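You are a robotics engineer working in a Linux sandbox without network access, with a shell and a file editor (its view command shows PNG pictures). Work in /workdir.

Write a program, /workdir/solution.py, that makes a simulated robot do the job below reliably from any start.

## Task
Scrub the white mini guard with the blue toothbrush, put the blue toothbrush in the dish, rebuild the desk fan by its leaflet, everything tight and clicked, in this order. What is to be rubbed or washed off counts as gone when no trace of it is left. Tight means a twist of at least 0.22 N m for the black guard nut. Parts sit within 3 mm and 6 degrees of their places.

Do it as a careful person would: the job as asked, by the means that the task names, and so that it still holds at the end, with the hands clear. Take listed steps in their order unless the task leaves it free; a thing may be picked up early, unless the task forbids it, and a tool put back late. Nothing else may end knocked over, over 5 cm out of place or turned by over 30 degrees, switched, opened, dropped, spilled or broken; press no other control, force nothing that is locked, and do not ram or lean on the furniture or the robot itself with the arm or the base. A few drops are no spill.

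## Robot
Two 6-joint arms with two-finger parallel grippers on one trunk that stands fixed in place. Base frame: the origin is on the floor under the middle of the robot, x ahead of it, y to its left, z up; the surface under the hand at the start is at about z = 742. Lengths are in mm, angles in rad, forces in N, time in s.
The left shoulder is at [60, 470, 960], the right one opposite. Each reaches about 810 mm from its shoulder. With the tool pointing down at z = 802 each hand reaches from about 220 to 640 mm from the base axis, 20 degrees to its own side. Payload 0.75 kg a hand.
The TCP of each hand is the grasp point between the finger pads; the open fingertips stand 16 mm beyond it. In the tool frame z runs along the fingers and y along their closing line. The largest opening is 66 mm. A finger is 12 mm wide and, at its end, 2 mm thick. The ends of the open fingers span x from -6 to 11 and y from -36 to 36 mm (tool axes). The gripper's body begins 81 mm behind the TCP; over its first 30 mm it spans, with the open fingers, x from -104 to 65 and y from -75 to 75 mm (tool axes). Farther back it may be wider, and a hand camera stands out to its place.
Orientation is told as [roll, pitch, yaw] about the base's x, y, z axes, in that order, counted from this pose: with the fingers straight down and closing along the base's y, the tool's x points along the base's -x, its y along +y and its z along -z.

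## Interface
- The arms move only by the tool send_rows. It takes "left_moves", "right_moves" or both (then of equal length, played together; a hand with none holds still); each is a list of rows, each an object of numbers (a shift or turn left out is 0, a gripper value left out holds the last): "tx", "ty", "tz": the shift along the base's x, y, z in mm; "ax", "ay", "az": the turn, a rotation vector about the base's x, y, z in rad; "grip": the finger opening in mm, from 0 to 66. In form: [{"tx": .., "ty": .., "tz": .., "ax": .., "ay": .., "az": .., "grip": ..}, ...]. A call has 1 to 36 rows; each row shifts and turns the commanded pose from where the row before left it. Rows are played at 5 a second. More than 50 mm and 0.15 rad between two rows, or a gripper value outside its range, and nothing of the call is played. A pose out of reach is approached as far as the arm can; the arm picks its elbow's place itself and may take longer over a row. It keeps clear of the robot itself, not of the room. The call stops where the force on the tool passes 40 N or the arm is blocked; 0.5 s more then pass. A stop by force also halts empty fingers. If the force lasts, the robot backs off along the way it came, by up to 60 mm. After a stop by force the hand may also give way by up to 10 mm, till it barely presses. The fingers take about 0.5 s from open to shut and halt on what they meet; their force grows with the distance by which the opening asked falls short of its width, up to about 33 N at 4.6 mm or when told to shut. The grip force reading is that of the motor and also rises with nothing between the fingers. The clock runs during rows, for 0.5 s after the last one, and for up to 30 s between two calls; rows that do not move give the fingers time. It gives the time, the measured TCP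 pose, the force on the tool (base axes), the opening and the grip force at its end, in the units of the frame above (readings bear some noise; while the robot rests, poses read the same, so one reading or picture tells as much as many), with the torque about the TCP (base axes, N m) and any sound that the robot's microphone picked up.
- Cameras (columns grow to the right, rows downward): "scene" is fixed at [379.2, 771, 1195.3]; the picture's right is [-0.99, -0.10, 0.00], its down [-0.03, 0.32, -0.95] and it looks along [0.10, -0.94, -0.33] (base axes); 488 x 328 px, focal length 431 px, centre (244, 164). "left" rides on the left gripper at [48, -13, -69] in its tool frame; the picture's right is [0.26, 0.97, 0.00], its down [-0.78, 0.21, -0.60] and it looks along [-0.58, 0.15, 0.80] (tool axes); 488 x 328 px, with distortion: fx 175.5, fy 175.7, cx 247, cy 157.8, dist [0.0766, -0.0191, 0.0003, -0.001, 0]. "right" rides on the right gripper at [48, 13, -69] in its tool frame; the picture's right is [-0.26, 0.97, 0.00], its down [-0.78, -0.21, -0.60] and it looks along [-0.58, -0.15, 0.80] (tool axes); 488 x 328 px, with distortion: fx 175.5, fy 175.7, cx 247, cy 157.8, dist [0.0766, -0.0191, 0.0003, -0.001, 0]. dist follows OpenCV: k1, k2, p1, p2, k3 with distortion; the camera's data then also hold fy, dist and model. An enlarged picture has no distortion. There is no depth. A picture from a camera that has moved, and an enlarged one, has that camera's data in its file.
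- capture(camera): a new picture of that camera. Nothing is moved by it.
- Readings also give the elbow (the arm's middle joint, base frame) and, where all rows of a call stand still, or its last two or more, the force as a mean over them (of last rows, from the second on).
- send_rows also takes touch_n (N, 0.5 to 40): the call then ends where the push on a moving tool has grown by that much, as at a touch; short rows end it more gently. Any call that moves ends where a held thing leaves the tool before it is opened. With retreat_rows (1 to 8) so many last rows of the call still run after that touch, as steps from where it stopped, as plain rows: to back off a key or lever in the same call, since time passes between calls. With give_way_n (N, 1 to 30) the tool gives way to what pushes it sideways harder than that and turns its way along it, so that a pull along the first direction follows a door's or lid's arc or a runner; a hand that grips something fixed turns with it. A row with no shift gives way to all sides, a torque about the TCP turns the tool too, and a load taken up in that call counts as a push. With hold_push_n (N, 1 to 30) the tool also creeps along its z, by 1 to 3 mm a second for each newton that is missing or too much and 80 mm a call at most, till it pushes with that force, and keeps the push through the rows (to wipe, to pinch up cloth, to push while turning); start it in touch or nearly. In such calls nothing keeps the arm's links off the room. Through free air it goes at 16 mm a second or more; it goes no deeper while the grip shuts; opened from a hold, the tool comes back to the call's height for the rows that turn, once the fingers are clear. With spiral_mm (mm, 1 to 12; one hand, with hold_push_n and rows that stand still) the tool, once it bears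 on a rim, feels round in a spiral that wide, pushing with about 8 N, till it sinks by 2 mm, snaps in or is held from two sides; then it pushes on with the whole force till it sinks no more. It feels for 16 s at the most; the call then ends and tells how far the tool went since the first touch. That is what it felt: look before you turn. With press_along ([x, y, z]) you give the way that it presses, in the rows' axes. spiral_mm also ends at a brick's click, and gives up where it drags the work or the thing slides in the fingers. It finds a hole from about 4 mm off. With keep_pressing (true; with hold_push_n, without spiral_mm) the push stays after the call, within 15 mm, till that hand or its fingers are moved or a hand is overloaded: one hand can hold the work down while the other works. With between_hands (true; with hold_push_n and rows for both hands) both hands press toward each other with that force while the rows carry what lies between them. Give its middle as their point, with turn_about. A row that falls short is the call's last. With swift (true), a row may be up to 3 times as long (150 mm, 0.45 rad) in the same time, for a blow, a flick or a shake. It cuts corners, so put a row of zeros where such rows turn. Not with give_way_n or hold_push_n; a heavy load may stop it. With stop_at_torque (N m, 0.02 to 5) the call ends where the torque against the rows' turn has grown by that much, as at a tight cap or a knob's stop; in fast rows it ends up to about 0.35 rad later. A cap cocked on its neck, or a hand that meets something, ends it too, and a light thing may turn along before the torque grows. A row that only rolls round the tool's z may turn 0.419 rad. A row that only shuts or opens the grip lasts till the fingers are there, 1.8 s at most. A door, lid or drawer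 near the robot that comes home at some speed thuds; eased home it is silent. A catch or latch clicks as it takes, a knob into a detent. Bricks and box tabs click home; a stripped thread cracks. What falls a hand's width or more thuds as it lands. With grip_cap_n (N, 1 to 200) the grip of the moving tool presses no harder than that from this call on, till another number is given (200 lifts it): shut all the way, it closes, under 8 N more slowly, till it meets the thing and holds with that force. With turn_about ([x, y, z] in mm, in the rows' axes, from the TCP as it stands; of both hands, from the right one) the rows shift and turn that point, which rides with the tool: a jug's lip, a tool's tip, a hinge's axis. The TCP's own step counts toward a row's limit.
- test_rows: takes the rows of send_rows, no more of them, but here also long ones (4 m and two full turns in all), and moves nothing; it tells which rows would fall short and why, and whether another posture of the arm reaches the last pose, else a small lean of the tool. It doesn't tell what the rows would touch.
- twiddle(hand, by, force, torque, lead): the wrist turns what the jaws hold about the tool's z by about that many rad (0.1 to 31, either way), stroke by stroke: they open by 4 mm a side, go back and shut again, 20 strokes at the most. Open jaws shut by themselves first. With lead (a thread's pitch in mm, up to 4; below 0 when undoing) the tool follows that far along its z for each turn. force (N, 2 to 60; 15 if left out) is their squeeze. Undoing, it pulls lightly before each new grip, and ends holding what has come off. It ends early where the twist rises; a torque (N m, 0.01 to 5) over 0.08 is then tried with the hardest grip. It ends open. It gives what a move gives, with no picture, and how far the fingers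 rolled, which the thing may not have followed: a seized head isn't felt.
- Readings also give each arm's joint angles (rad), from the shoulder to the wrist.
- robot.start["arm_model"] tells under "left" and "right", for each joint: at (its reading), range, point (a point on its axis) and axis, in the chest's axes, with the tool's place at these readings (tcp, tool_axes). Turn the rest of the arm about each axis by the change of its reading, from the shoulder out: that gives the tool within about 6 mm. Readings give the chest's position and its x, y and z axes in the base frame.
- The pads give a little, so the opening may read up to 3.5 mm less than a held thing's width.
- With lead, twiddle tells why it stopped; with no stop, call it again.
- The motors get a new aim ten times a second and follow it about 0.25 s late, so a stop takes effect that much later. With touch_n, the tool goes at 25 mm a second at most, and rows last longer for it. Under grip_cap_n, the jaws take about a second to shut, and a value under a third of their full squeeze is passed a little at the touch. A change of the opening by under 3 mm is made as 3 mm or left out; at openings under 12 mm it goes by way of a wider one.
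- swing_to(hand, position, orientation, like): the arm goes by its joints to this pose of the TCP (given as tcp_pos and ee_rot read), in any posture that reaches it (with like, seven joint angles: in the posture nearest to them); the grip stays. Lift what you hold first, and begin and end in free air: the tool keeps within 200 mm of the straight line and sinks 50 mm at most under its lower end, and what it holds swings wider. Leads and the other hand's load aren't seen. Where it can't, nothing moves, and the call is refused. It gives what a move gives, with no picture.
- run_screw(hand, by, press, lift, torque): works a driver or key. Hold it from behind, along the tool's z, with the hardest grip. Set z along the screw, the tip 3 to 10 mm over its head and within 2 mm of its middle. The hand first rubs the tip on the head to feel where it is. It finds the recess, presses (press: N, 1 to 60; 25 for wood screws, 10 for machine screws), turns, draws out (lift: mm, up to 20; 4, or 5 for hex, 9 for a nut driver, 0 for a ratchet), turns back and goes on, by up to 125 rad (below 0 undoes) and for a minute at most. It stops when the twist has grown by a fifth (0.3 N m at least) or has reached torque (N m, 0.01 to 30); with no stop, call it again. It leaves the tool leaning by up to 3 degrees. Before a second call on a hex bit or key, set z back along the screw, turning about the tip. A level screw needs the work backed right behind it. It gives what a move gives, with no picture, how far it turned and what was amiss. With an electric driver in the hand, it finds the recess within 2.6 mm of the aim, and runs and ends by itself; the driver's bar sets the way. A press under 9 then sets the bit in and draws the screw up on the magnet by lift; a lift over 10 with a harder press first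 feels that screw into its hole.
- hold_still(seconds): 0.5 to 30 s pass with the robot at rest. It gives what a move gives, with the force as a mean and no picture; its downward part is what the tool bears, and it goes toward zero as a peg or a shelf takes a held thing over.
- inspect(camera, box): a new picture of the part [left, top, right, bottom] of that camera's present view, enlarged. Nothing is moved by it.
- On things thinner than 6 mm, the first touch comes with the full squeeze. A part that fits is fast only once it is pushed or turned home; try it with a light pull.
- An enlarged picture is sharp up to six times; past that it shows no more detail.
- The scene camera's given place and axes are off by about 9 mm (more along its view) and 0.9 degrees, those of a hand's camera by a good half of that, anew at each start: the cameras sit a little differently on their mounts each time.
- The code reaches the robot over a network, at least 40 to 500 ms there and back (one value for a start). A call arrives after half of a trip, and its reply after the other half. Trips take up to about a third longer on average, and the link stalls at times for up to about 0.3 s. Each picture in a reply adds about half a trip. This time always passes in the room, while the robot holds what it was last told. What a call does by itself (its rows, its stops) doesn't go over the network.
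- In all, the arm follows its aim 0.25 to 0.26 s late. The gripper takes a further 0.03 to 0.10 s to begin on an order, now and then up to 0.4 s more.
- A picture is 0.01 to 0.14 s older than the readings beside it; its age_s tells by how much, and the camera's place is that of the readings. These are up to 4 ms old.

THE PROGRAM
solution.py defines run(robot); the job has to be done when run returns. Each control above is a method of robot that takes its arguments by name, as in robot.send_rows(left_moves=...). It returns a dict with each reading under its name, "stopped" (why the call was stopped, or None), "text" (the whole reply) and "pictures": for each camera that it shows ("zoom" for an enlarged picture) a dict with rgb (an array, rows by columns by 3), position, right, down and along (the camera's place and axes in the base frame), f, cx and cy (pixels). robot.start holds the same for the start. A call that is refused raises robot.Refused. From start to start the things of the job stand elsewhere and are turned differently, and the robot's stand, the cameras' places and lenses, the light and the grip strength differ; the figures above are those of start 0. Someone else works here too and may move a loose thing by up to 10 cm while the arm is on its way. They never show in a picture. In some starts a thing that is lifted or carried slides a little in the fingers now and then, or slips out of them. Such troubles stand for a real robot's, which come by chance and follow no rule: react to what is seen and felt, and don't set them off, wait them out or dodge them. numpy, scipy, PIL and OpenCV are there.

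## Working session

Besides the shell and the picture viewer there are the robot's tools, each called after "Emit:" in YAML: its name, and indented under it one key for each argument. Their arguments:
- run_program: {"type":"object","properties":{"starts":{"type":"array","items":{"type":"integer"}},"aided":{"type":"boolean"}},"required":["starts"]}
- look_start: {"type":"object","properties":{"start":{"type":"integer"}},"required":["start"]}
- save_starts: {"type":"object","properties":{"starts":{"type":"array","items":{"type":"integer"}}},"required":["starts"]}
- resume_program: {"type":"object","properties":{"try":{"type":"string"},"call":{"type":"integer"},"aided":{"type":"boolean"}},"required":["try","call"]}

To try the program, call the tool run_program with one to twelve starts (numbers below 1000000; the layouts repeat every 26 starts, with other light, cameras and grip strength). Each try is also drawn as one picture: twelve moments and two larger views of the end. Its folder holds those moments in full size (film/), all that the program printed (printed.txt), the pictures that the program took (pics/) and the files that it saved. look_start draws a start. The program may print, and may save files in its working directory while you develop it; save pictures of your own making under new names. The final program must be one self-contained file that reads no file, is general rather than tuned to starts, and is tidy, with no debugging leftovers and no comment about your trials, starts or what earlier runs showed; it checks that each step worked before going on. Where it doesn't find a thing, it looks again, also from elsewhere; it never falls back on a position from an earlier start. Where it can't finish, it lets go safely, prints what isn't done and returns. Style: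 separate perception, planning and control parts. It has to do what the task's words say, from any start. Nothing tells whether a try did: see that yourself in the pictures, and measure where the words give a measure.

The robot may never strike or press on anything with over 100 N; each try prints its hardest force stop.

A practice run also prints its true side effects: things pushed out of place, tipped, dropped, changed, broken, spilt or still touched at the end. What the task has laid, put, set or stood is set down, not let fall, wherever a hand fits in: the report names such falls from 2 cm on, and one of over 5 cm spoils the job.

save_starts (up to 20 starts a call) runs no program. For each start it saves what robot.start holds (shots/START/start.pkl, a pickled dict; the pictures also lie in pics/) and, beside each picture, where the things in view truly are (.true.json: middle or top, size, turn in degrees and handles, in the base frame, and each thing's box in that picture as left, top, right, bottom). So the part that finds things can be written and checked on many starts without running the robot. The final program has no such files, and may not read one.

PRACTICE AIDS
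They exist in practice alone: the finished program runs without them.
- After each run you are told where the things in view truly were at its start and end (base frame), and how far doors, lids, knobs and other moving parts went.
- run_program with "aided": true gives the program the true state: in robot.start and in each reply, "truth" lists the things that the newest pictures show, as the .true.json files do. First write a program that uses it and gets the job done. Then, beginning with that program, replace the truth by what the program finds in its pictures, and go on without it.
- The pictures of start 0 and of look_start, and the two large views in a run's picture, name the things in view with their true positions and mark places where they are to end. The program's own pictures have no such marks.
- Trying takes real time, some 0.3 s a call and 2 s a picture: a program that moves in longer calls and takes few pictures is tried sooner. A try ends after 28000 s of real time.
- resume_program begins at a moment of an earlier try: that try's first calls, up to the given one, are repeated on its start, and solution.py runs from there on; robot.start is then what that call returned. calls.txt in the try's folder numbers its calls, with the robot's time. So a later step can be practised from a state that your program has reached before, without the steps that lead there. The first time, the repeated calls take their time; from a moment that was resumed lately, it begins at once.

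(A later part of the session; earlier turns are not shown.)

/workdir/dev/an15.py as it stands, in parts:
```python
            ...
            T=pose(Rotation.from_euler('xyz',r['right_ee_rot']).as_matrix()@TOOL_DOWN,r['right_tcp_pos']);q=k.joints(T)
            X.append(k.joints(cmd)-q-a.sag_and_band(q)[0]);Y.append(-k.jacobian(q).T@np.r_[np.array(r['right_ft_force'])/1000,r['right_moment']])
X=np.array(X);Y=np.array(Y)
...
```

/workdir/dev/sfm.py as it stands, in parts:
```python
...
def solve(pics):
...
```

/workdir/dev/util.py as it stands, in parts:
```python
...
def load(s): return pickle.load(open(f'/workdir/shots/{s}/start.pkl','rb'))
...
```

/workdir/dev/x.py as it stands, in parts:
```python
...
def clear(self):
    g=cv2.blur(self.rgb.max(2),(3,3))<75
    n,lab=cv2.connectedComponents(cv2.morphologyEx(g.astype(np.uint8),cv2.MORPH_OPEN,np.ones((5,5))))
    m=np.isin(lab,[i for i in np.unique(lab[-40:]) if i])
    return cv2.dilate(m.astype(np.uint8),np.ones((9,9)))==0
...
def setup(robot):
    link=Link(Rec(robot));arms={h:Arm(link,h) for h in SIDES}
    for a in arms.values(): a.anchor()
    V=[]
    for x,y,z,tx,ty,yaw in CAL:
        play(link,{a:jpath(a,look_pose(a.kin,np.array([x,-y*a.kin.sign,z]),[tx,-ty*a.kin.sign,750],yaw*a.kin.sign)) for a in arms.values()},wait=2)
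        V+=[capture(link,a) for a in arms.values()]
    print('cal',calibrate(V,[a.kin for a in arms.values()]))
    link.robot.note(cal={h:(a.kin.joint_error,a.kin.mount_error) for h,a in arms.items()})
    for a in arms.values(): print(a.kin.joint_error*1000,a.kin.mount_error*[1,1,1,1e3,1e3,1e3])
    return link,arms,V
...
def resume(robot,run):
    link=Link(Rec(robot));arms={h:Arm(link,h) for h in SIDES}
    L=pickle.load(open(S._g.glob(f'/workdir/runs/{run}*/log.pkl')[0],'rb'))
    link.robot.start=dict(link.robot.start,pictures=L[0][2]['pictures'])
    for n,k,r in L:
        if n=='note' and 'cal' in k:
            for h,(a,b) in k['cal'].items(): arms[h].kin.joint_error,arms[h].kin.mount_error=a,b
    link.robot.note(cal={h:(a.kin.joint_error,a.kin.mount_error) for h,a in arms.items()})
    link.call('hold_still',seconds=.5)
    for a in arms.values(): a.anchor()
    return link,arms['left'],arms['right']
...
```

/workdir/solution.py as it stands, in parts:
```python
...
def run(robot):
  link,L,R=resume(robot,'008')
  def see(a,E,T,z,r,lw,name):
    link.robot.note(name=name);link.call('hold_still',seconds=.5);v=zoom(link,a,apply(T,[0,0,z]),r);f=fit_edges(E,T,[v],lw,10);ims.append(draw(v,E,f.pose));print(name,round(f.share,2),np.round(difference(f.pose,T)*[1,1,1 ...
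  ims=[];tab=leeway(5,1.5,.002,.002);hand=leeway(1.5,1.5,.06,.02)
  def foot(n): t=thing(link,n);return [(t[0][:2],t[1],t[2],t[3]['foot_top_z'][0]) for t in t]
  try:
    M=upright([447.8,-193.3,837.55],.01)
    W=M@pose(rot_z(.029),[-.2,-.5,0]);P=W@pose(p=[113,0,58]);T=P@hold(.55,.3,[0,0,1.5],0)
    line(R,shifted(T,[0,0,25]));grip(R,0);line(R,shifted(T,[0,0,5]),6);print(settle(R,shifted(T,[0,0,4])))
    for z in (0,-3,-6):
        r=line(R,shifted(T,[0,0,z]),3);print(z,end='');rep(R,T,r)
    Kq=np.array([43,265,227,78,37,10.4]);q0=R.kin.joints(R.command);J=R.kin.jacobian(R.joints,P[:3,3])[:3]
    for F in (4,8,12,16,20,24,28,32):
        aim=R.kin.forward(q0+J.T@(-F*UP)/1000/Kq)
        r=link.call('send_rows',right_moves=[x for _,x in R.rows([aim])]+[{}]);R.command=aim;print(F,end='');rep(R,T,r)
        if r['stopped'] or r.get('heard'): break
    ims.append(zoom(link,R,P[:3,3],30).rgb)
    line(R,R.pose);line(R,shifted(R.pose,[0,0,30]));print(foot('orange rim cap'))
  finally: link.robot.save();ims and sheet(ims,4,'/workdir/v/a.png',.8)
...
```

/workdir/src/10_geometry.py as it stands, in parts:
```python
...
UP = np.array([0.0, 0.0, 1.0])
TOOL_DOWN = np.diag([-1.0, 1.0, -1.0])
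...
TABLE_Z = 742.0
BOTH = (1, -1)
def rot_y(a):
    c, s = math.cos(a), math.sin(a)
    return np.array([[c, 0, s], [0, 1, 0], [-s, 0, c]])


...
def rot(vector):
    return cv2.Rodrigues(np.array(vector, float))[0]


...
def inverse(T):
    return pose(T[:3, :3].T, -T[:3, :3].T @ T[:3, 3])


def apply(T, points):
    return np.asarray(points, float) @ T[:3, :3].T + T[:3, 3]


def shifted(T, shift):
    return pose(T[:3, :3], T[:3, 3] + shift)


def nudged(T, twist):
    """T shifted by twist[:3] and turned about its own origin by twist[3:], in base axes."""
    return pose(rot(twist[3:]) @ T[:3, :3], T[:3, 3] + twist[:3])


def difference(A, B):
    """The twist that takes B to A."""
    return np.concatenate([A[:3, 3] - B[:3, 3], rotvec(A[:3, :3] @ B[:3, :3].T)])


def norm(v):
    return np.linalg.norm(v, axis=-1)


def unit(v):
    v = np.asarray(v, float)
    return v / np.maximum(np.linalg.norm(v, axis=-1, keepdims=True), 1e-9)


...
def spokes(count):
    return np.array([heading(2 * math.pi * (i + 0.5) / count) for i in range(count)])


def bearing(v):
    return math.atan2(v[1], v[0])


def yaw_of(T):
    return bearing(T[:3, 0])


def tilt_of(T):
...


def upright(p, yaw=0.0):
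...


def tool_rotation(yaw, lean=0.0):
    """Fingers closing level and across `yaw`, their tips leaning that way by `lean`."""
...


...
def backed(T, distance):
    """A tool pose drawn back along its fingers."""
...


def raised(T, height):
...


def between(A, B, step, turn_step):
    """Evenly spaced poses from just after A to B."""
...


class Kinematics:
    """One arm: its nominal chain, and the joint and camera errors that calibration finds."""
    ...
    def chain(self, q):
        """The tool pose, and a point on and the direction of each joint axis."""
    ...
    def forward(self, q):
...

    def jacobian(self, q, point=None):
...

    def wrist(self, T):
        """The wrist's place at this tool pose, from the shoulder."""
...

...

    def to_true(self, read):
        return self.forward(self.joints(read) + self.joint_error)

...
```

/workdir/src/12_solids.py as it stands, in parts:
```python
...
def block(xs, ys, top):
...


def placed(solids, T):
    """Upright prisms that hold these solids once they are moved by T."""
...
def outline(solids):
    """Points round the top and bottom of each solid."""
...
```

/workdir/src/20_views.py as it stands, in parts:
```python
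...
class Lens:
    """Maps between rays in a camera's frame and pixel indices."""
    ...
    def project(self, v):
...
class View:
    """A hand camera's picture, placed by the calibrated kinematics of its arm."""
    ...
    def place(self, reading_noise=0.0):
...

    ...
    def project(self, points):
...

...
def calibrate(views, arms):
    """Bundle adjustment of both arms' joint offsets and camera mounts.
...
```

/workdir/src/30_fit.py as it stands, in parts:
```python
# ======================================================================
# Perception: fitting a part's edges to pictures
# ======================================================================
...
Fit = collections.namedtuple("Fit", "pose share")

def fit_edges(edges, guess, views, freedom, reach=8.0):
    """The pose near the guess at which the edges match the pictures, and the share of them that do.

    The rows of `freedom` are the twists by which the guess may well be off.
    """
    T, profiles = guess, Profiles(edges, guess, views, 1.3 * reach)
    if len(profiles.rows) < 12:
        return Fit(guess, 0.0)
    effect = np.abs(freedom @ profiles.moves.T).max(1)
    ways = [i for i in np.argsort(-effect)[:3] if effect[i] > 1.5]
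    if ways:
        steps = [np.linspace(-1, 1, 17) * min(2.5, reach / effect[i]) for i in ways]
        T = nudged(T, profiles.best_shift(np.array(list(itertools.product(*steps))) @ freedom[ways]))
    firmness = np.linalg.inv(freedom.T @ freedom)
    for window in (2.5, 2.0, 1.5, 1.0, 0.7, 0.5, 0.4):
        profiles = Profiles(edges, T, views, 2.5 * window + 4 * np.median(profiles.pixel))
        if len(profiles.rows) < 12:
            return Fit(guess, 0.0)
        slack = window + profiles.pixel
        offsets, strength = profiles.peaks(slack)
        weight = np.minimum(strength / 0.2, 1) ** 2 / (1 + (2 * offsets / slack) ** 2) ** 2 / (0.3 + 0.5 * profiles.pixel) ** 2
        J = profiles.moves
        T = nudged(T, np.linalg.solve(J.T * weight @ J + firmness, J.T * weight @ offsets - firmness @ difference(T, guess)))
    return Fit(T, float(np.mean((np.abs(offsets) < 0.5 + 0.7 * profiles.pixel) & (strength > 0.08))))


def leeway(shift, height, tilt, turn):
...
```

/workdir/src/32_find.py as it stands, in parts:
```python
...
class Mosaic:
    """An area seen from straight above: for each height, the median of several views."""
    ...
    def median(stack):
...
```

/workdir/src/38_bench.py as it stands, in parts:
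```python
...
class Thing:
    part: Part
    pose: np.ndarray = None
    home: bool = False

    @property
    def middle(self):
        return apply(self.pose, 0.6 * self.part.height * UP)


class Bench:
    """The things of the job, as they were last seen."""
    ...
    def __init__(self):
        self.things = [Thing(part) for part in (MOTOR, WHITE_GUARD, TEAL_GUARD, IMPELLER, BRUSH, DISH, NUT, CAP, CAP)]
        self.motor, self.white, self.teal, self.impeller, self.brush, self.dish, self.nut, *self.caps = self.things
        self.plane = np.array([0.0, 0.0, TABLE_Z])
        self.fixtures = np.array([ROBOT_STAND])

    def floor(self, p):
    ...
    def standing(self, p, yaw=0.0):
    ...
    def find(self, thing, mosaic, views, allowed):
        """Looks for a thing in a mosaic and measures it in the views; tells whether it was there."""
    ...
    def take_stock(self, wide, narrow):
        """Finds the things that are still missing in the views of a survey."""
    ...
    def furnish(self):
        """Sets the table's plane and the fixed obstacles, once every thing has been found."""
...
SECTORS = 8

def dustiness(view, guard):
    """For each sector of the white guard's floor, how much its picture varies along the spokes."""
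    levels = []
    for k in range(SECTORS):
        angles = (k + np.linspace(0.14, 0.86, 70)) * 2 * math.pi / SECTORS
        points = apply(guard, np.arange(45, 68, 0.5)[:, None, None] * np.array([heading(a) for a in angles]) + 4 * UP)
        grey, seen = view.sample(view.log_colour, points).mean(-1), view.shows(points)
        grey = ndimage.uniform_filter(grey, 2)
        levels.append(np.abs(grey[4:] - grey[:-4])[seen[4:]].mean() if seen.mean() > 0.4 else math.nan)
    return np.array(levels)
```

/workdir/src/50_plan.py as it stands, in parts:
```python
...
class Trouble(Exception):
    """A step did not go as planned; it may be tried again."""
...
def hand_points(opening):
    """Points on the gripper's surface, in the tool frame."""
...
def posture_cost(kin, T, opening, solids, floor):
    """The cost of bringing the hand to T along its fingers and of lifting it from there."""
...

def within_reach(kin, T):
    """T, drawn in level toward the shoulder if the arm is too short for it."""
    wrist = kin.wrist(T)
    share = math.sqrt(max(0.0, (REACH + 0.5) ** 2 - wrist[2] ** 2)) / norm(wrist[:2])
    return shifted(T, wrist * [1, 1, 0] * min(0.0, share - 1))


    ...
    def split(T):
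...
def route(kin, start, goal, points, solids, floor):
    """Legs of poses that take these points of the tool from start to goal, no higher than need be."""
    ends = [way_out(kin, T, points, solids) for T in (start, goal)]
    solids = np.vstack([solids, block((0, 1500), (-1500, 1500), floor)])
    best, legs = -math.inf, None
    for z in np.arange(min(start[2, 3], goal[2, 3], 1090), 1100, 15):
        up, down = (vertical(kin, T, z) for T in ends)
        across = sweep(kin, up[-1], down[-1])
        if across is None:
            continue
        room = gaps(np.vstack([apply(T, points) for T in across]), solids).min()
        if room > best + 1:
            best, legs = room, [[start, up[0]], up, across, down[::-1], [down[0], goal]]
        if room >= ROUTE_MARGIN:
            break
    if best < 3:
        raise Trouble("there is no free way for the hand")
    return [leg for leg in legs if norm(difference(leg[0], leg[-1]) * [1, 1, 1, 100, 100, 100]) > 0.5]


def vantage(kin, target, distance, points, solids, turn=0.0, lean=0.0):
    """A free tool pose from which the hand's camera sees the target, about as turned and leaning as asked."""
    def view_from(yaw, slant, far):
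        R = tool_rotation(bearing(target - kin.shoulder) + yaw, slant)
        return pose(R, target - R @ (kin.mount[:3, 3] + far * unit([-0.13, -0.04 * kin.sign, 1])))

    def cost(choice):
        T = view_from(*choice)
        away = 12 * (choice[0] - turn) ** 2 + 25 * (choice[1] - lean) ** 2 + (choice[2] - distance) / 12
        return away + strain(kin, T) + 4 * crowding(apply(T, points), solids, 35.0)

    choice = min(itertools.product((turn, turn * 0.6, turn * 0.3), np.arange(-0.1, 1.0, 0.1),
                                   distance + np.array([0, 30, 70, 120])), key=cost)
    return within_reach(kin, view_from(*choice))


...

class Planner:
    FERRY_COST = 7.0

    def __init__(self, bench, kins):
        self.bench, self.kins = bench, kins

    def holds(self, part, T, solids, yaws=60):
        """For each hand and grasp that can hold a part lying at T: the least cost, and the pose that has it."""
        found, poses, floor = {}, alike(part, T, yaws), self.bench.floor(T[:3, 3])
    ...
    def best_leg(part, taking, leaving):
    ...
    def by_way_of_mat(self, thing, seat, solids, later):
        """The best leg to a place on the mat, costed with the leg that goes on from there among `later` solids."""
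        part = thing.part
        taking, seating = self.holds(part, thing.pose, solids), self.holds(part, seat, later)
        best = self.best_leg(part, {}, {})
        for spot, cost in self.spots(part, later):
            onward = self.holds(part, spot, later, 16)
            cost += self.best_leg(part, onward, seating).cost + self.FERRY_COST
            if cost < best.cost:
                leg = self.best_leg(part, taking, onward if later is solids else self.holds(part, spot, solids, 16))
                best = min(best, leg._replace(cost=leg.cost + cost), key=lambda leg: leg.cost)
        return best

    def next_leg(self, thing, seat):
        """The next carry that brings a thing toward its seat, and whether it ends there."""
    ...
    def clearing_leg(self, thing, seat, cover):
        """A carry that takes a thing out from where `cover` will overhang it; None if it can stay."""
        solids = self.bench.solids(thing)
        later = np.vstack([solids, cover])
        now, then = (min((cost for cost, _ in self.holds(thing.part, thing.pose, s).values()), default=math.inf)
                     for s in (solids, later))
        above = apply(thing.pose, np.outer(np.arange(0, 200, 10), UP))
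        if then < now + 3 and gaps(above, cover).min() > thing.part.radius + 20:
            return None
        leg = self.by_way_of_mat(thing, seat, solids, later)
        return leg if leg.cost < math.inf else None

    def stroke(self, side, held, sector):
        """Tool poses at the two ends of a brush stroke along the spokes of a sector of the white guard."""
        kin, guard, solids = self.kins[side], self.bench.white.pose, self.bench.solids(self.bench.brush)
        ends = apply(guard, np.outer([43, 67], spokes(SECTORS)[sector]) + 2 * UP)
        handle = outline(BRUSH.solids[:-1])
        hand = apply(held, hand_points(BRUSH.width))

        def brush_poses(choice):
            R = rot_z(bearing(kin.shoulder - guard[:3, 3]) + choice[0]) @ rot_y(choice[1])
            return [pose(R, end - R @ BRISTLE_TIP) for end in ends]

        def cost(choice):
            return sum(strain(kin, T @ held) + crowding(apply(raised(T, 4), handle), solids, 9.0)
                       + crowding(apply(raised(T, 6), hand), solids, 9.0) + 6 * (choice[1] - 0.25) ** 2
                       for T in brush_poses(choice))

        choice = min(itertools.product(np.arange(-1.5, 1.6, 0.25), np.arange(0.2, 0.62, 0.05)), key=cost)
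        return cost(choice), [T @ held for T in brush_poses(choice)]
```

```bash
cd /workdir && python3 - <<'E'
s=open('src/50_plan.py').read()
s=s.replace('''            cost += self.best_leg(part, onward, seating).cost + self.FERRY_COST
''','''            cost += self.FERRY_COST + min(self.best_leg(part, onward, seating).cost,
                                          math.inf if later is solids else least(onward) + 2 * self.FERRY_COST)
''').replace('''        now, then = (min((cost for cost, _ in self.holds(thing.part, thing.pose, s).values()), default=math.inf)
                     for s in (solids, later))
''','''        now, then = (least(self.holds(thing.part, thing.pose, s)) for s in (solids, later))
''').replace('''class Planner:''','''def least(holds):
    return min((cost for cost, _ in holds.values()), default=math.inf)


class Planner:''').replace('turn=0.0, lean=0.0):','turn=0.0, lean=0.0, aim=0.13):').replace("unit([-0.13,","unit([-aim,")
open('src/50_plan.py','w').write(s)
s=open('src/30_fit.py').read()
s+='''def play_in_fingers(tool, origin):
    """The twists by which a held part, with its origin here, may have slid or pivoted."""
    axes, lever = tool[:3, :3].T, origin - apply(tool, [2.5, 0, 10])
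    twists = np.block([[axes, np.zeros((3, 3))], [np.cross(axes, lever), axes]])
    return twists * np.array([2.5, 0.8, 2.0, 0.03, 0.06, 0.03])[:, None]


'''
open('src/30_fit.py','w').write(s)
E
cat > src/60_arm.py <<'E'
# ======================================================================
# Control: the arms
# ======================================================================

class Link:
    """The robot, its newest readings and the sounds that it has heard."""

    MAX_ROWS = 36

    def __init__(self, robot):
        self.robot = robot
        self.readings = robot.start
        self.sounds = []

    def call(self, name, **arguments):
        try:
            reply = getattr(self.robot, name)(**arguments)
        except self.robot.Refused as refusal:
            raise Trouble(f"the robot refused {name}: {refusal}") from refusal
        if "left_tcp_pos" in reply:
            self.readings = reply
        if reply.get("heard"):
            self.sounds.append(str(reply["heard"]))
        return reply

    def play(self, aims, rest=0, **options):
        """Sends each arm through its commanded poses; returns why that was stopped, or None."""
        rows = {arm: arm.rows(poses) for arm, poses in aims.items()}
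        count = max(map(len, rows.values())) + rest
        for queue in rows.values():
            queue += [(queue[-1][0], {})] * (count - len(queue))
        for first in range(0, count, self.MAX_ROWS):
            batch = {arm: queue[first:first + self.MAX_ROWS] for arm, queue in rows.items()}
            moves = {f"{arm.side}_moves": [row for _, row in queue] for arm, queue in batch.items()}
            stopped = self.call("send_rows", **moves, **options)["stopped"]
            for arm, queue in batch.items():
                arm.command = arm.read_pose if stopped else queue[-1][0]
            if stopped:
                return stopped
        return None


def eased(count):
    """Shares of a way, one for each row, that start and end gently."""
    u = (np.arange(count) + 1) / count
    return 0.4 * u + 0.6 * u * u * (3 - 2 * u)


class Arm:
    """Moves one hand in true poses, making up for its joints' sag and friction."""

    STIFFNESS = np.array([43.0, 265.0, 227.0, 78.0, 37.0, 10.4])
    STEADY_BOX = [70, 0, 418, 234]

    def __init__(self, link, side):
        self.link, self.side = link, side
        self.kin = Kinematics(side)
        self.lens = Lens(link.robot.start["pictures"][side])
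        self.parking = pose(tool_rotation(0), [300, -450 * self.kin.sign, 1010])
        self.command = None
        self.lead = np.zeros(6)
        self.load = None
        self.grasp = None

    def reading(self, name):
        return self.link.readings[f"{self.side}_{name}"]

    @property
    def read_pose(self):
        return pose(Rotation.from_euler("xyz", self.reading("ee_rot")).as_matrix() @ TOOL_DOWN, self.reading("tcp_pos"))

    @property
    def joints(self):
        return self.kin.joints(self.read_pose) + self.kin.joint_error

    @property
    def pose(self):
        return self.kin.forward(self.joints)

    @property
    def opening(self):
        return self.reading("gripper_width")

    @property
    def points(self):
        """Points on the hand and on what it holds, in the tool frame."""
        points = hand_points(round(self.opening))
        return points if self.load is None else np.vstack([points, apply(inverse(self.grasp), outline(self.load.part.solids))])

    def sag_and_band(self, q):
        """Middle and half width of the range by which a joint's aim leads it without moving it."""
        tool, points, axes = self.kin.chain(q)
        masses = (0.8 * (points[1] + 0.7 * (points[2] - points[1])) + 0.75 * (points[2] + 0.62 * (points[3] - points[2]))
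                  + 0.85 * (points[3] + 75 * tool[:3, 2]) - 2.4 * points[1])
        torque = np.cross(masses, -9.81 * UP) @ axes[1] / 1000
        return np.array([0, -2.8 * torque, -6, 0, 0, 0]) / 1000, np.array([2, 2 * abs(torque) + 0.5, 8, 3, 4, 2]) / 1000

    def anchor(self):
        """Gives the arm an aim that is known to the program, where it stands."""
        q = self.kin.joints(self.read_pose)
        aim = self.kin.forward(q + self.sag_and_band(q)[0])
        self.link.call("swing_to", hand=self.side, position=aim[:3, 3].tolist(),
                       orientation=Rotation.from_matrix(aim[:3, :3] @ TOOL_DOWN).as_euler("xyz").tolist())
        self.command = aim

    def aims(self, joint_path):
        """Commanded poses that take the arm through these true joint angles."""
        out, before = [], self.joints
        for q in joint_path:
            sag, band = self.sag_and_band(q)
            self.lead = np.clip(self.lead + (q - before) / 0.001, -1, 1)
            out.append(self.kin.forward(q - self.kin.joint_error + sag + 0.7 * band * self.lead))
            before = q
        return out

    def rows(self, aims):
        out, before = [], self.command
        for aim in aims:
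            for T in between(before, aim, 48.0, 0.145):
                out.append((T, as_row(difference(T, before))))
                before = T
        return out

    def send(self, aims, rest=0):
        stopped = self.link.play({self: aims}, rest)
        if stopped:
            raise Trouble(f"the {self.side} hand was stopped: {stopped}")

    def follow(self, path, speed):
        """Goes along closely spaced poses, at `speed` mm a row."""
        joints = np.array([self.kin.joints(T) for T in path])
        steps = np.maximum(norm(np.diff([T[:3, 3] for T in path], axis=0)), 230 * np.abs(np.diff(joints, axis=0)).max(1))
        way = np.r_[0, np.cumsum(steps)]
        stations = way[-1] * eased(math.ceil(way[-1] / speed) + 1)
        self.send(self.aims(np.column_stack([np.interp(stations, way, q) for q in joints.T])))

    def line(self, T, speed=12.0):
        self.follow([self.pose] + [within_reach(self.kin, P, 3) for P in between(self.pose, T, 8, 0.05)], speed)

    def settle(self, T, tolerance=0.6, tries=8):
        """Eases the hand onto a pose nearby, against its joints' friction."""
        scale = np.array([1, 1, 1, 60, 60, 60])
        for _ in range(tries):
            error = difference(T, self.pose)
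            if norm(error[:3]) < tolerance and norm(error[3:]) < 0.02 * tolerance:
                return
            q = self.joints
            sag, band = self.sag_and_band(q)
            J = self.kin.jacobian(q) * scale[:, None]
            damping = np.diag([120, 60, 60, 10, 10, 10]) * (1.0 if norm(error[:3]) < 2.5 else 0.2)
            step = np.linalg.solve(J.T @ J + damping ** 2, J.T @ (error * scale))
            lead = self.kin.joints(self.command) + self.kin.joint_error - q - sag
            way = np.sign(step) * (np.abs(step) * norm(J.T) > 0.15)
            lead = np.where(way != 0, way * np.clip(way * lead + 0.08 * band, 0.55 * band, 2 * band) + step, 0.7 * lead)
            self.lead = np.clip(lead / band, -1, 1)
            self.send([self.kin.forward(q + sag + lead - self.kin.joint_error)])

    def reach(self, T, speed=8.0, tolerance=0.6, tries=8):
        self.line(T, speed)
        self.settle(T, tolerance, tries)

    def relax(self):
        """Takes the push off whatever the hand bears on."""
        self.lead[:] = 0
        self.send(self.aims([self.joints]))

    def press(self, limit, done):
        """Presses straight down where the hand touches, harder and harder until `done` or the limit in N."""
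        start = self.pose
        self.line(raised(start, -4), 3)
        q = self.joints
        pushed = self.kin.jacobian(q, apply(start, [0, 0, 14]))[2] / -1000 / self.STIFFNESS
        lowered = self.kin.joints(raised(self.pose, -1)) - q
        aim = self.kin.joints(self.command)
        for force in np.arange(3, 1.4 * limit, 3):
            if done() or norm(self.reading("ft_force")) > limit or norm(difference(self.pose, start)[:3]) > 5:
                break
            self.send([self.kin.forward(aim + force * (0.72 * pushed + 0.35 * lowered))])
        self.relax()

    def roll(self, angle, step, sink=0.0, **options):
        """Turns the hand about its fingers' axis; returns why that was stopped, or None."""
        count = math.ceil(abs(angle) / step) or 1
        twist = np.outer([sink, angle], self.command[:3, 2]).ravel()
        stopped = self.link.call("send_rows", **{f"{self.side}_moves": [as_row(twist / count)] * count}, **options)["stopped"]
        self.command = self.read_pose if stopped else nudged(self.command, twist)
        return stopped

    def set_fingers(self, opening, force=200):
        rows = [{"grip": float(opening)}] + [{}] * (1 if opening else 2)
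        if self.link.call("send_rows", **{f"{self.side}_moves": rows}, grip_cap_n=force)["stopped"]:
            self.command = self.read_pose

    def pause(self):
        self.link.call("hold_still", seconds=0.5)

    def picture(self):
        return View(self.link.call("capture", camera=self.side)["pictures"][self.side], self.kin, self.opening)

    def enlarged(self, box):
        return View(self.link.call("inspect", camera=self.side, box=box)["pictures"]["zoom"], self.kin, self.opening)

    def close_up(self, point, radius):
        """An enlarged picture of what lies within the radius of a point."""
        ahead = apply(inverse(self.pose @ self.kin.mount), point)
        across = unit(np.cross([0, 1, 0], ahead))
        down = unit(np.cross(ahead, across))
        pixels = self.lens.project(ahead + radius * np.array([across, -across, down, -down]))
        low = np.clip(pixels.min(0), 0, self.lens.size - 60)
        high = np.clip(pixels.max(0), low + 55, self.lens.size)
        return self.enlarged([int(v) for v in (*low, *high)])


def as_row(twist):
    return dict(zip(("tx", "ty", "tz", "ax", "ay", "az"), twist.tolist()))


E
sed -i 's/^def within_reach(kin, T):/def within_reach(kin, T, slack=0.5):/; s/(REACH + 0.5) \*\* 2/(REACH + slack) ** 2/' src/50_plan.py
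cat > src/70_hands.py <<'E'
# ======================================================================
# Control: looking at things and handling them
# ======================================================================

class Lost(Trouble):
    """A thing is not where it was last seen."""

    def __init__(self, thing):
        super().__init__(f"the {thing.part.name} is not where it was")
        thing.lost = True


# The left camera's place, the point that it looks at and the hand's yaw; the right arm mirrors them.
SURVEY = [((300, 200, 1090), (430, 0), 1.1), ((450, 330, 1060), (480, 100), 0.8), ((240, 300, 1050), (560, 150), 0.5),
          ((330, 230, 1150), (620, -40), 0.2), ((470, 220, 1080), (620, 200), 0.0), ((250, 220, 1040), (400, -60), -0.2),
          ((330, 400, 1080), (500, 80), -0.5), ((260, 330, 1140), (560, -20), -0.8), ((500, 330, 1060), (560, 0), -1.1),
          ((380, 260, 1050), (400, 200), -1.4), ((300, 420, 1100), (560, 200), -1.6), ((520, 300, 1120), (420, -20), -1.9),
          ((400, 330, 1060), (330, 40), -2.3), ((460, 280, 1100), (520, 120), -2.7)]
HANDOVER = upright([390, -10, 900], 1.8)
GOOD_FIT = 0.4


def survey_pose(kin, eye, target, yaw):
    mirror = np.array([1, -kin.sign, 1])
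    R = tool_rotation(-yaw * kin.sign)
    looks, wanted = R @ unit([-0.3, -0.1 * kin.sign, 0.96]), unit(mirror * (np.r_[target, 750] - eye))
    R = rot(unit(np.cross(looks, wanted)) * math.acos(looks @ wanted)) @ R
    return pose(R, mirror * eye - R @ kin.nominal_mount[:3, 3])


class Hands:
    """What both arms can do with the things on the bench."""

    def __init__(self, robot):
        self.link = Link(robot)
        self.arms = {side: Arm(self.link, side) for side in SIDES}
        self.bench = Bench()
        self.planner = Planner(self.bench, {side: arm.kin for side, arm in self.arms.items()})

    def travel(self, arm, goal):
        solids = self.bench.solids(*(a.load for a in self.arms.values()))
        for leg in route(arm.kin, arm.pose, goal, arm.points, solids, self.bench.floor(goal[:3, 3])):
            arm.follow(leg, 24 if arm.load else 34)

    def park(self, arm):
        if norm(difference(arm.pose, arm.parking)[:3]) > 40:
            self.travel(arm, arm.parking)

    def use(self, side):
        """An arm, once the other one is out of its way."""
        for arm in self.arms.values():
            if arm.side != side:
                self.park(arm)
        return self.arms[side]

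    def holder(self, thing):
        return next((arm for arm in self.arms.values() if arm.load is thing), None)

    # ---- looking

    def survey(self, shift=0.0):
        """Wide and narrow views of the whole bench from every empty hand."""
        arms, wide, narrow = [arm for arm in self.arms.values() if arm.load is None], [], []
        for arm in arms:
            if arm.opening < 60:
                arm.set_fingers(66)
        for eye, target, yaw in SURVEY:
            ways = {arm: arm.kin.joints(survey_pose(arm.kin, np.add(eye, [0, shift, 0]), target, yaw)) - arm.joints for arm in arms}
            shares = eased(3 + int(max(np.abs(way * [13, 13, 11, 7, 9, 8]).max() for way in ways.values())))
            self.link.play({arm: arm.aims(arm.joints + np.outer(shares, way)) for arm, way in ways.items()}, rest=2)
            wide += [arm.picture() for arm in arms]
            narrow += [arm.enlarged(Arm.STEADY_BOX) for arm in arms]
        return wide, narrow

    def get_bearings(self):
        """Calibrates the arms and finds the things."""
        for arm in self.arms.values():
            arm.anchor()
        wide, narrow, missing = [], [], self.bench.things
        for shift in (0, 40, 80):
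            views = self.survey(shift)
            wide, narrow = wide + views[0], narrow + views[1]
            if calibrate(narrow, [arm.kin for arm in self.arms.values()]) < 1.5:
                for view in wide:
                    view.place()
                missing = self.bench.take_stock(wide, narrow)
            for arm in self.arms.values():
                self.park(arm)
            if not missing:
                self.bench.furnish()
                return
        raise Trouble("not found: " + ", ".join(thing.part.name for thing in missing))

    def face(self, arm, target, distance, turn=0.0, lean=0.0, aim=0.13):
        self.travel(arm, vantage(arm.kin, target, distance, arm.points, self.bench.solids(arm.load), turn, lean, aim))
        arm.pause()

    @staticmethod
    def glance(arm, thing):
        return arm.close_up(thing.middle, thing.part.radius + 16)

    @staticmethod
    def match(thing, views, freedom, reach=10.0):
        """Corrects a thing's pose by these views of it; returns how far it was off."""
        fit = fit_edges(thing.part.edges, thing.pose, views, freedom, reach)
        if fit.share < GOOD_FIT:
            raise Lost(thing)
        off, thing.pose = norm(difference(fit.pose, thing.pose)[:3]), fit.pose
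        return off

    def measure(self, arm, thing, freedom):
        """Corrects a thing's pose by close views from two sides."""
        views = []
        for turn in (-0.8, 0.8):
            self.face(arm, thing.middle, 150 + 0.8 * thing.part.radius, turn, 0.35, 0.2)
            views.append(self.glance(arm, thing))
        self.match(thing, views, freedom)

    def search(self, thing):
        """Looks for a lost thing round where it was last seen, then all over the bench."""
        centre = self.bench.standing(thing.middle)[:3, 3]
        arm = self.use(min(self.arms.values(), key=lambda a: norm(centre - a.kin.shoulder)).side)
        if arm.load is None:
            arm.set_fingers(66)
        wide, narrow = [], []
        for turn, lean in ((-1.4, 0.1), (-0.6, 0.2), (0.0, -0.1), (0.6, 0.2), (1.4, 0.1)):
            self.face(arm, centre, 360, turn, lean, 0.33)
            wide.append(arm.picture())
            narrow.append(arm.enlarged(Arm.STEADY_BOX))
        mosaic = Mosaic(wide, centre[:2] - 260, centre[:2] + 260, centre[2])
        if not self.bench.find(thing, mosaic, narrow, lambda points: norm(points - centre) < 140):
            for arm in self.arms.values():
                self.park(arm)
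            wide, narrow = self.survey()
            if not self.bench.find(thing, Mosaic(wide, *Bench.AREA, centre[2]), narrow, self.bench.on_mat):
                raise Trouble(f"the {thing.part.name} can't be found")
        thing.lost = False

    def check_grasp(self, arm):
        """Sees how the held thing sits in the fingers by now."""
        thing = arm.load
        thing.pose = arm.pose @ inverse(arm.grasp)
        self.match_held(arm, [self.glance(arm, thing)])

    @staticmethod
    def match_held(arm, views, freedom=None):
        thing, best = arm.load, Fit(None, 0.0)
        pad = arm.pose @ pose(p=[2.5, 0, 10])
        for pivot in (0, 0.12, -0.12, 0.24, -0.24, 0.38, -0.38, 0.55, -0.55):
            guess = pad @ pose(rot_y(pivot)) @ inverse(pad) @ thing.pose
            play = play_in_fingers(arm.pose, guess[:3, 3])
            fit = fit_edges(thing.part.edges, guess, views, play if freedom is None else np.vstack([play, freedom]), 12)
            if fit.share > 1.1 * best.share:
                best = fit
            if best.share > 0.65:
                break
        if best.share < GOOD_FIT:
            raise Trouble(f"the {thing.part.name} does not sit in the fingers as it should")
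        thing.pose, arm.grasp = best.pose, inverse(best.pose) @ arm.pose

    # ---- handling

    def take(self, arm, thing, grasp, freedom):
        """Closes in on a thing from just before it, and grips it."""
        arm.reach(backed(thing.pose @ grasp.tool, 16), 12, 1.5, 3)
        self.match(thing, [self.glance(arm, thing)], freedom, 6)
        arm.reach(thing.pose @ grasp.tool, 6, 0.8, 5)
        arm.set_fingers(0)
        if arm.opening < 0.5 or abs(arm.opening - thing.part.width) > 3.5:
            arm.set_fingers(thing.part.opening)
            arm.line(backed(arm.pose, 40))
            raise Lost(thing)
        arm.load, arm.grasp = thing, grasp.tool

    @staticmethod
    def release(arm, back=40.0):
        thing = arm.load
        thing.pose = arm.pose @ inverse(arm.grasp)
        arm.relax()
        arm.set_fingers(thing.part.opening)
        arm.load = None
        if back:
            arm.line(backed(arm.pose, back))

    def pick(self, thing, leg):
        arm, thing.pose = self.use(leg.side), leg.start
        turn = 0.04 if thing.part.period else 0.001
        arm.set_fingers(thing.part.opening)
        self.travel(arm, backed(thing.pose @ leg.grasp.tool, 55))
        arm.pause()
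        self.match(thing, [self.glance(arm, thing)], leeway(5, 0.5, 0.005, turn), 13)
        self.take(arm, thing, leg.grasp, leeway(2, 0.3, 0.003, turn / 4))
        thing.came_from = thing.pose
        arm.line(raised(arm.pose, 3), 3)
        return arm

    def set_down(self, arm, place):
        self.travel(arm, raised(place @ arm.grasp, 22))
        arm.settle(raised(place @ arm.grasp, 22), 2, 2)
        self.check_grasp(arm)
        arm.reach(raised(place @ arm.grasp, 6), 8, 1.5, 3)
        arm.reach(raised(place @ arm.grasp, -0.5), 3, 1.2, 2)
        thing = arm.load
        self.release(arm)
        thing.pose = place

    def hand_over(self, giver, taker, grasp):
        """Passes the brush from hand to hand."""
        brush = giver.load
        taker.set_fingers(45)
        self.travel(giver, HANDOVER @ giver.grasp)
        giver.settle(HANDOVER @ giver.grasp, 2, 2)
        brush.pose, views = giver.pose @ inverse(giver.grasp), []
        for aside in (40, -40):
            self.travel(taker, HANDOVER @ grasp.tool @ pose(p=[0, aside, -110]))
            taker.pause()
            views.append(self.glance(taker, brush))
        self.match_held(giver, views, leeway(2, 2, 0.01, 0.01))
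        if norm(difference(brush.pose, HANDOVER) * [1, 1, 1, 150, 150, 150]) > 8:
            giver.reach(HANDOVER @ giver.grasp, 10, 1.5, 3)
            brush.pose = giver.pose @ inverse(giver.grasp)
        taker.set_fingers(BRUSH.opening)
        taker.line(backed(brush.pose @ grasp.tool, 60), 20)
        self.take(taker, brush, grasp, leeway(1, 0.4, 0.004, 0.01))
        self.release(giver, 80)
        self.park(giver)

    def fit_on(self, arm, seat, gates):
        """Threads the held part onto its seat, lining it up at each of the heights where something enters it."""
        top = gates[0] + 3
        self.travel(arm, raised(seat @ arm.grasp, top + 10))
        for offset in [np.zeros(3), np.zeros(3), *(1.6 * spokes(5))]:
            arm.settle(raised(seat @ arm.grasp, top + 10), 2, 2)
            self.check_grasp(arm)
            if self.descend(arm, shifted(seat, offset) @ arm.grasp, gates):
                self.check_grasp(arm)
                if arm.load.pose[2, 3] - seat[2, 3] < 4:
                    return
            arm.line(raised(seat @ arm.grasp, top + 10), 6)
        raise Trouble(f"the {arm.load.part.name} does not go onto its seat")

    @staticmethod
    def descend(arm, goal, gates):
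        """Lowers the hand to the goal past each gate; tells whether nothing held it up."""
        for gate in gates:
            arm.reach(raised(goal, gate + 3), 6)
            arm.line(raised(goal, gate - 9), 3)
            if arm.pose[2, 3] - goal[2, 3] > gate - 4:
                return False
        arm.line(raised(goal, -2.5), 4)
        return True

    def recover(self):
        """After trouble: notes what has left the fingers, and lifts the hands clear."""
        for arm in self.arms.values():
            if arm.load is not None:
                arm.pause()
                arm.load.pose, arm.load.lost = arm.pose @ inverse(arm.grasp), False
                if arm.opening < 0.4 * arm.load.part.width:
                    arm.load.lost, arm.load = True, None
            if arm.pose[2, 3] < 940:
                arm.line(raised(arm.pose, 15) if arm.load else backed(arm.pose, 40), 8)


E
cat > src/80_job.py <<'E'
# ======================================================================
# Control: the job
# ======================================================================

SHAFT_TIP, BOSS_TOP, STUD_TOP = 49.0, 19.5, 9.0
NUT_LOOSE, NUT_TIGHT, IMPELLER_LOOSE, CAP_LOOSE = 10.0, 2.7, 21.0, 42.5
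FINAL_TWIST = 0.37


class Job:
    """The steps of the task. Each one starts from how things stand, so that it can be tried again."""

    TRIES = 8

    def __init__(self, robot):
        self.hands = Hands(robot)
        self.bench, self.planner, self.link = self.hands.bench, self.hands.planner, self.hands.link
        self.left, self.right = self.hands.arms.values()
        self.gauged = {}
        self.dusty_level = None

    def steps(self):
        return [("find the things", self.hands.get_bearings),
                ("scrub the white guard", self.scrub),
                ("put the toothbrush in the dish", self.stow_brush),
                ("clear the small parts from round the motor", self.clear_motor),
                ("mount the white guard", self.mount_white_guard),
                ("tighten the guard nut", self.mount_nut),
                ("click the impeller on", self.mount_impeller),
                ("mount the teal guard", self.mount_teal_guard),
                ("click the far rim cap on", functools.partial(self.mount_cap, 1)),
                ("click the near rim cap on", functools.partial(self.mount_cap, -1))]

    def run(self):
        to_do = self.steps()
        while to_do and self.persist(*to_do[0]):
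            to_do.pop(0)
        self.persist("clear the hands", self.clear_hands)
        print("Not done: " + "; ".join(name for name, _ in to_do) if to_do else "The job is done.")

    def persist(self, name, step):
        for attempt in range(self.TRIES):
            try:
                if attempt:
                    self.hands.recover()
                step()
                return True
            except Trouble as trouble:
                print(f"Trying to {name}: {trouble}.")
        return False

    def clear_hands(self):
        for arm in (self.left, self.right):
            if arm.load is self.bench.brush:
                self.stow_brush()
            elif arm.load is not None:
                self.hands.set_down(arm, arm.load.came_from)
        for arm in (self.left, self.right):
            self.hands.park(arm)

    def locate(self, thing):
        if thing.lost:
            self.hands.search(thing)

    def fetch(self, thing, seat):
        """Gets a thing into a hand that can bring it to its seat; returns that hand and the pose to leave it in."""
        if arm := self.hands.holder(thing):
            self.hands.set_down(arm, thing.came_from)
        self.locate(thing)
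        for _ in range(4):
            leg, final = self.planner.next_leg(thing, seat)
            arm = self.hands.pick(thing, leg)
            if final:
                return arm, leg.end
            self.hands.set_down(arm, leg.end)
        raise Trouble(f"the {thing.part.name} gets no nearer to its place")

    # ---- the brush

    @property
    def brush_bed(self):
        return self.bench.dish.pose @ pose(rot_y(-0.07), [0, 0, -3])

    def scrub(self):
        brush, left = self.bench.brush, self.left
        if left.load is not brush:
            if self.right.load is not brush:
                self.fetch(brush, self.brush_bed)
            self.hands.hand_over(self.right, left, HEAD_GRASP)
        self.locate(self.bench.white)
        left_over, fruitless = SECTORS + 1, 0
        while dusty := self.dusty_sectors():
            fruitless = 0 if len(dusty) < left_over else fruitless + 1
            left_over = min(left_over, len(dusty))
            if fruitless == 4:
                self.hands.hand_over(left, self.right, HANDLE_GRASP)
                raise Trouble("the dust does not come off")
            self.scrub_sector(dusty[0], 6 + 1.5 * fruitless)

    def dusty_sectors(self):
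        guard, arm = self.bench.white, self.hands.use("left")
        levels = np.full(SECTORS, math.nan)
        for turn in (0.0, 0.9, -0.9):
            self.hands.face(arm, guard.pose[:3, 3], 250, turn, 0.0, 0.17)
            self.hands.match(guard, [self.hands.glance(arm, guard)], leeway(5, 0.5, 0.02, 0.08), 16)
            levels = np.where(np.isnan(levels), dustiness(arm.close_up(guard.pose[:3, 3], 76), guard.pose), levels)
            if np.isfinite(levels).all():
                self.dusty_level = self.dusty_level or np.median(levels)
                return np.flatnonzero(levels > 0.55 * self.dusty_level).tolist()
        raise Trouble("part of the white guard can't be seen")

    def scrub_sector(self, sector, depth):
        """Brushes to and fro along the spokes, which does not spin the loose guard."""
        arm = self.left
        _, ends = self.planner.stroke(arm.side, arm.grasp, sector)
        middle = nudged(ends[0], difference(ends[1], ends[0]) / 2)
        self.hands.travel(arm, raised(middle, 25))
        arm.reach(raised(middle, 6), 8, 2, 2)
        arm.line(raised(middle, -depth), 5)
        leads = np.zeros((2, 3))
        for end in (0, 1) * 7:
            arm.line(shifted(ends[end], leads[end] - depth * UP), 14)
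            leads[end] = np.clip(leads[end] + 0.6 * difference(ends[end], arm.pose)[:3], [-20, -20, 0], [20, 20, 0])
        arm.relax()
        arm.line(raised(arm.pose, 20), 8)

    def stow_brush(self):
        brush, dish, arm = self.bench.brush, self.bench.dish, self.right
        if self.left.load is brush:
            self.hands.hand_over(self.left, arm, HANDLE_GRASP)
        if arm.load is not brush:
            self.locate(brush)
            if self.brush_in_dish():
                return
            self.fetch(brush, self.brush_bed)
        self.locate(dish)
        self.hands.face(arm, dish.middle, 260)
        self.hands.match(dish, [self.hands.glance(arm, dish)], leeway(4, 0.5, 0.003, 0.03))
        holds = self.planner.holds(BRUSH, self.brush_bed, self.bench.solids(brush))
        if (arm.side, 0) not in holds:
            raise Trouble("the dish is out of reach")
        self.hands.set_down(arm, holds[arm.side, 0][1])
        self.hands.measure(arm, brush, leeway(4, 3, 0.05, 0.04))
        if not self.brush_in_dish():
            raise Trouble("the toothbrush does not lie in the dish")

    def brush_in_dish(self):
        ends = apply(inverse(self.bench.dish.pose) @ self.bench.brush.pose, [(-93, 0, 23), (93, 0, 14)])
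        return (np.abs(ends) < [110, 24, 22]).all()

    # ---- the fan

    def gauge(self, base):
        """Has each hand measure a part that others are to be mounted on."""
        for side in SIDES:
            self.hands.measure(self.hands.use(side), base, leeway(3, 2, 0.005, 0.03))
            self.gauged[side, base] = base.pose

    def seat(self, base, height, along=0.0):
        """The pose on the motor's top, or on the white guard, that is so high and so far toward the motor's neck."""
        way = math.copysign(1, base.pose[:3, 0] @ self.bench.motor.pose[:3, 0])
        return base.pose @ pose(p=[way * along, 0, height + (MOTOR_TOP if base.part is MOTOR else 0)])

    def mount(self, thing, base, seat, gates):
        """Fetches a part and lowers it onto its seat; returns the arm, which still holds it."""
        arm, end = self.fetch(thing, seat)
        self.hands.fit_on(arm, self.gauged[arm.side, base] @ inverse(base.pose) @ end, gates)
        thing.mounted = True
        return arm

    def confirm(self, arm, thing, seat, height=2.5):
        """Checks that a part sits on its seat, as an arm sees them."""
        thing.mounted = False
        self.hands.measure(arm, thing, leeway(3, 3, 0.03, 0.03))
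        off = inverse(seat) @ thing.pose
        turn = abs(wrap(yaw_of(off), thing.part.period)) if thing.part.period else 0
        if norm(off[:2, 3]) > 3 or abs(off[2, 3]) > height or max(tilt_of(off), turn) > 0.09:
            raise Trouble(f"the {thing.part.name} does not sit in its place")
        thing.mounted = True

    def clear_motor(self):
        bench = self.bench
        cover = np.vstack([placed(WHITE_GUARD.solids, self.seat(bench.motor, 0)),
                           placed(TEAL_GUARD.solids, self.seat(bench.motor, TAB_TOP))])
        seats = [self.seat(bench.motor, NUT_LOOSE)] + [self.seat(bench.motor, CAP_LOOSE, s * PIN_REACH) for s in BOTH]
        for thing, seat in zip([bench.nut, *bench.caps], seats):
            if arm := self.hands.holder(thing):
                self.hands.set_down(arm, thing.came_from)
            self.locate(thing)
            if leg := self.planner.clearing_leg(thing, seat, cover):
                self.hands.set_down(self.hands.pick(thing, leg), leg.end)
        self.gauge(bench.motor)

    def mount_white_guard(self):
        guard, motor = self.bench.white, self.bench.motor
        seat = self.seat(motor, 0)
        if not guard.mounted:
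            self.hands.release(self.mount(guard, motor, seat, [BOSS_TOP, STUD_TOP]))
        self.confirm(self.hands.use("right"), guard, seat)

    def mount_nut(self):
        nut, motor = self.bench.nut, self.bench.motor
        if not nut.mounted:
            self.hands.release(self.mount(nut, motor, self.seat(motor, NUT_LOOSE), [BOSS_TOP - NUT_LOOSE]))
        arm = self.hands.use("right")
        self.run_nut_down(arm)
        self.tighten_nut(arm)
        nut.pose = self.seat(motor, NUT_TIGHT)
        self.confirm(arm, nut, nut.pose)
        self.gauge(self.bench.white)

    def over_nut(self, arm, roll):
        """The upright tool pose that grips the nut's top, clear of the studs, at this roll of the wrist."""
        axis = self.seat(self.bench.motor, STUD_TOP + 2.5 + 16)[:3, 3]
        return pose(tool_rotation(bearing(axis - arm.kin.shoulder) - roll), axis)

    def regrip_nut(self, arm, roll, force):
        arm.set_fingers(52)
        arm.roll(roll - arm.kin.sign * arm.joints[5], 0.41, -1.3)
        arm.settle(self.over_nut(arm, roll), 0.9, 5)
        arm.set_fingers(0, force)
        if abs(arm.opening - NUT.width) > 3:
            arm.set_fingers(52)
            self.bench.nut.mounted = False
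            raise Lost(self.bench.nut)

    def run_nut_down(self, arm):
        arm.set_fingers(54)
        self.hands.travel(arm, raised(self.over_nut(arm, -2.8), 45))
        arm.reach(raised(self.over_nut(arm, -2.8), 16), 10, 1.5, 3)
        arm.line(self.over_nut(arm, -2.8), 6)
        for _ in range(12):
            self.regrip_nut(arm, -2.8, 12)
            if arm.roll(5.6, 0.41, 1.3, stop_at_torque=0.15):
                arm.relax()
                return
        arm.set_fingers(52)
        raise Trouble("the nut turns without getting tight")

    def tighten_nut(self, arm):
        self.regrip_nut(arm, -1.5, 200)
        twist = 0.0
        for _ in range(45):
            arm.roll(0.04 if twist > 0.12 else 0.08, 0.04)
            twist = arm.reading("moment")[2]
            if twist > FINAL_TWIST:
                break
        arm.relax()
        arm.set_fingers(52)
        arm.line(raised(arm.pose, 45))
        if twist < 0.8 * FINAL_TWIST:
            raise Trouble("the nut is not tight yet")

    def click_home(self, thing):
        """Presses a mounted part down until it snaps: in the grip first, then with the fingertips."""
        def snapped():
            return "snap" in "".join(self.link.sounds).rpartition("pop")[2]

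        if arm := self.hands.holder(thing):
            arm.press(19, snapped)
            self.hands.release(arm)
        if snapped():
            return
        side, touch = self.planner.fingertip_press(thing)
        arm = self.hands.use(side)
        arm.set_fingers(0)
        self.hands.travel(arm, raised(touch, 15))
        arm.reach(raised(touch, 4), 6)
        arm.line(raised(touch, -2), 3)
        arm.press(34, snapped)
        arm.line(raised(arm.pose, 25))
        if not snapped():
            raise Trouble(f"the {thing.part.name} has not clicked")

    def mount_impeller(self):
        impeller, motor = self.bench.impeller, self.bench.motor
        if not impeller.mounted:
            self.link.sounds.clear()
            self.mount(impeller, motor, self.seat(motor, IMPELLER_LOOSE), [SHAFT_TIP - IMPELLER_LOOSE])
        self.click_home(impeller)

    def mount_teal_guard(self):
        guard, white = self.bench.teal, self.bench.white
        seat = self.seat(white, TAB_TOP)
        if not guard.mounted:
            self.hands.release(self.mount(guard, white, seat, [16]))
        self.confirm(self.hands.use("right"), guard, seat)

    def mount_cap(self, end):
        cap, white = self.bench.caps[end < 0], self.bench.white
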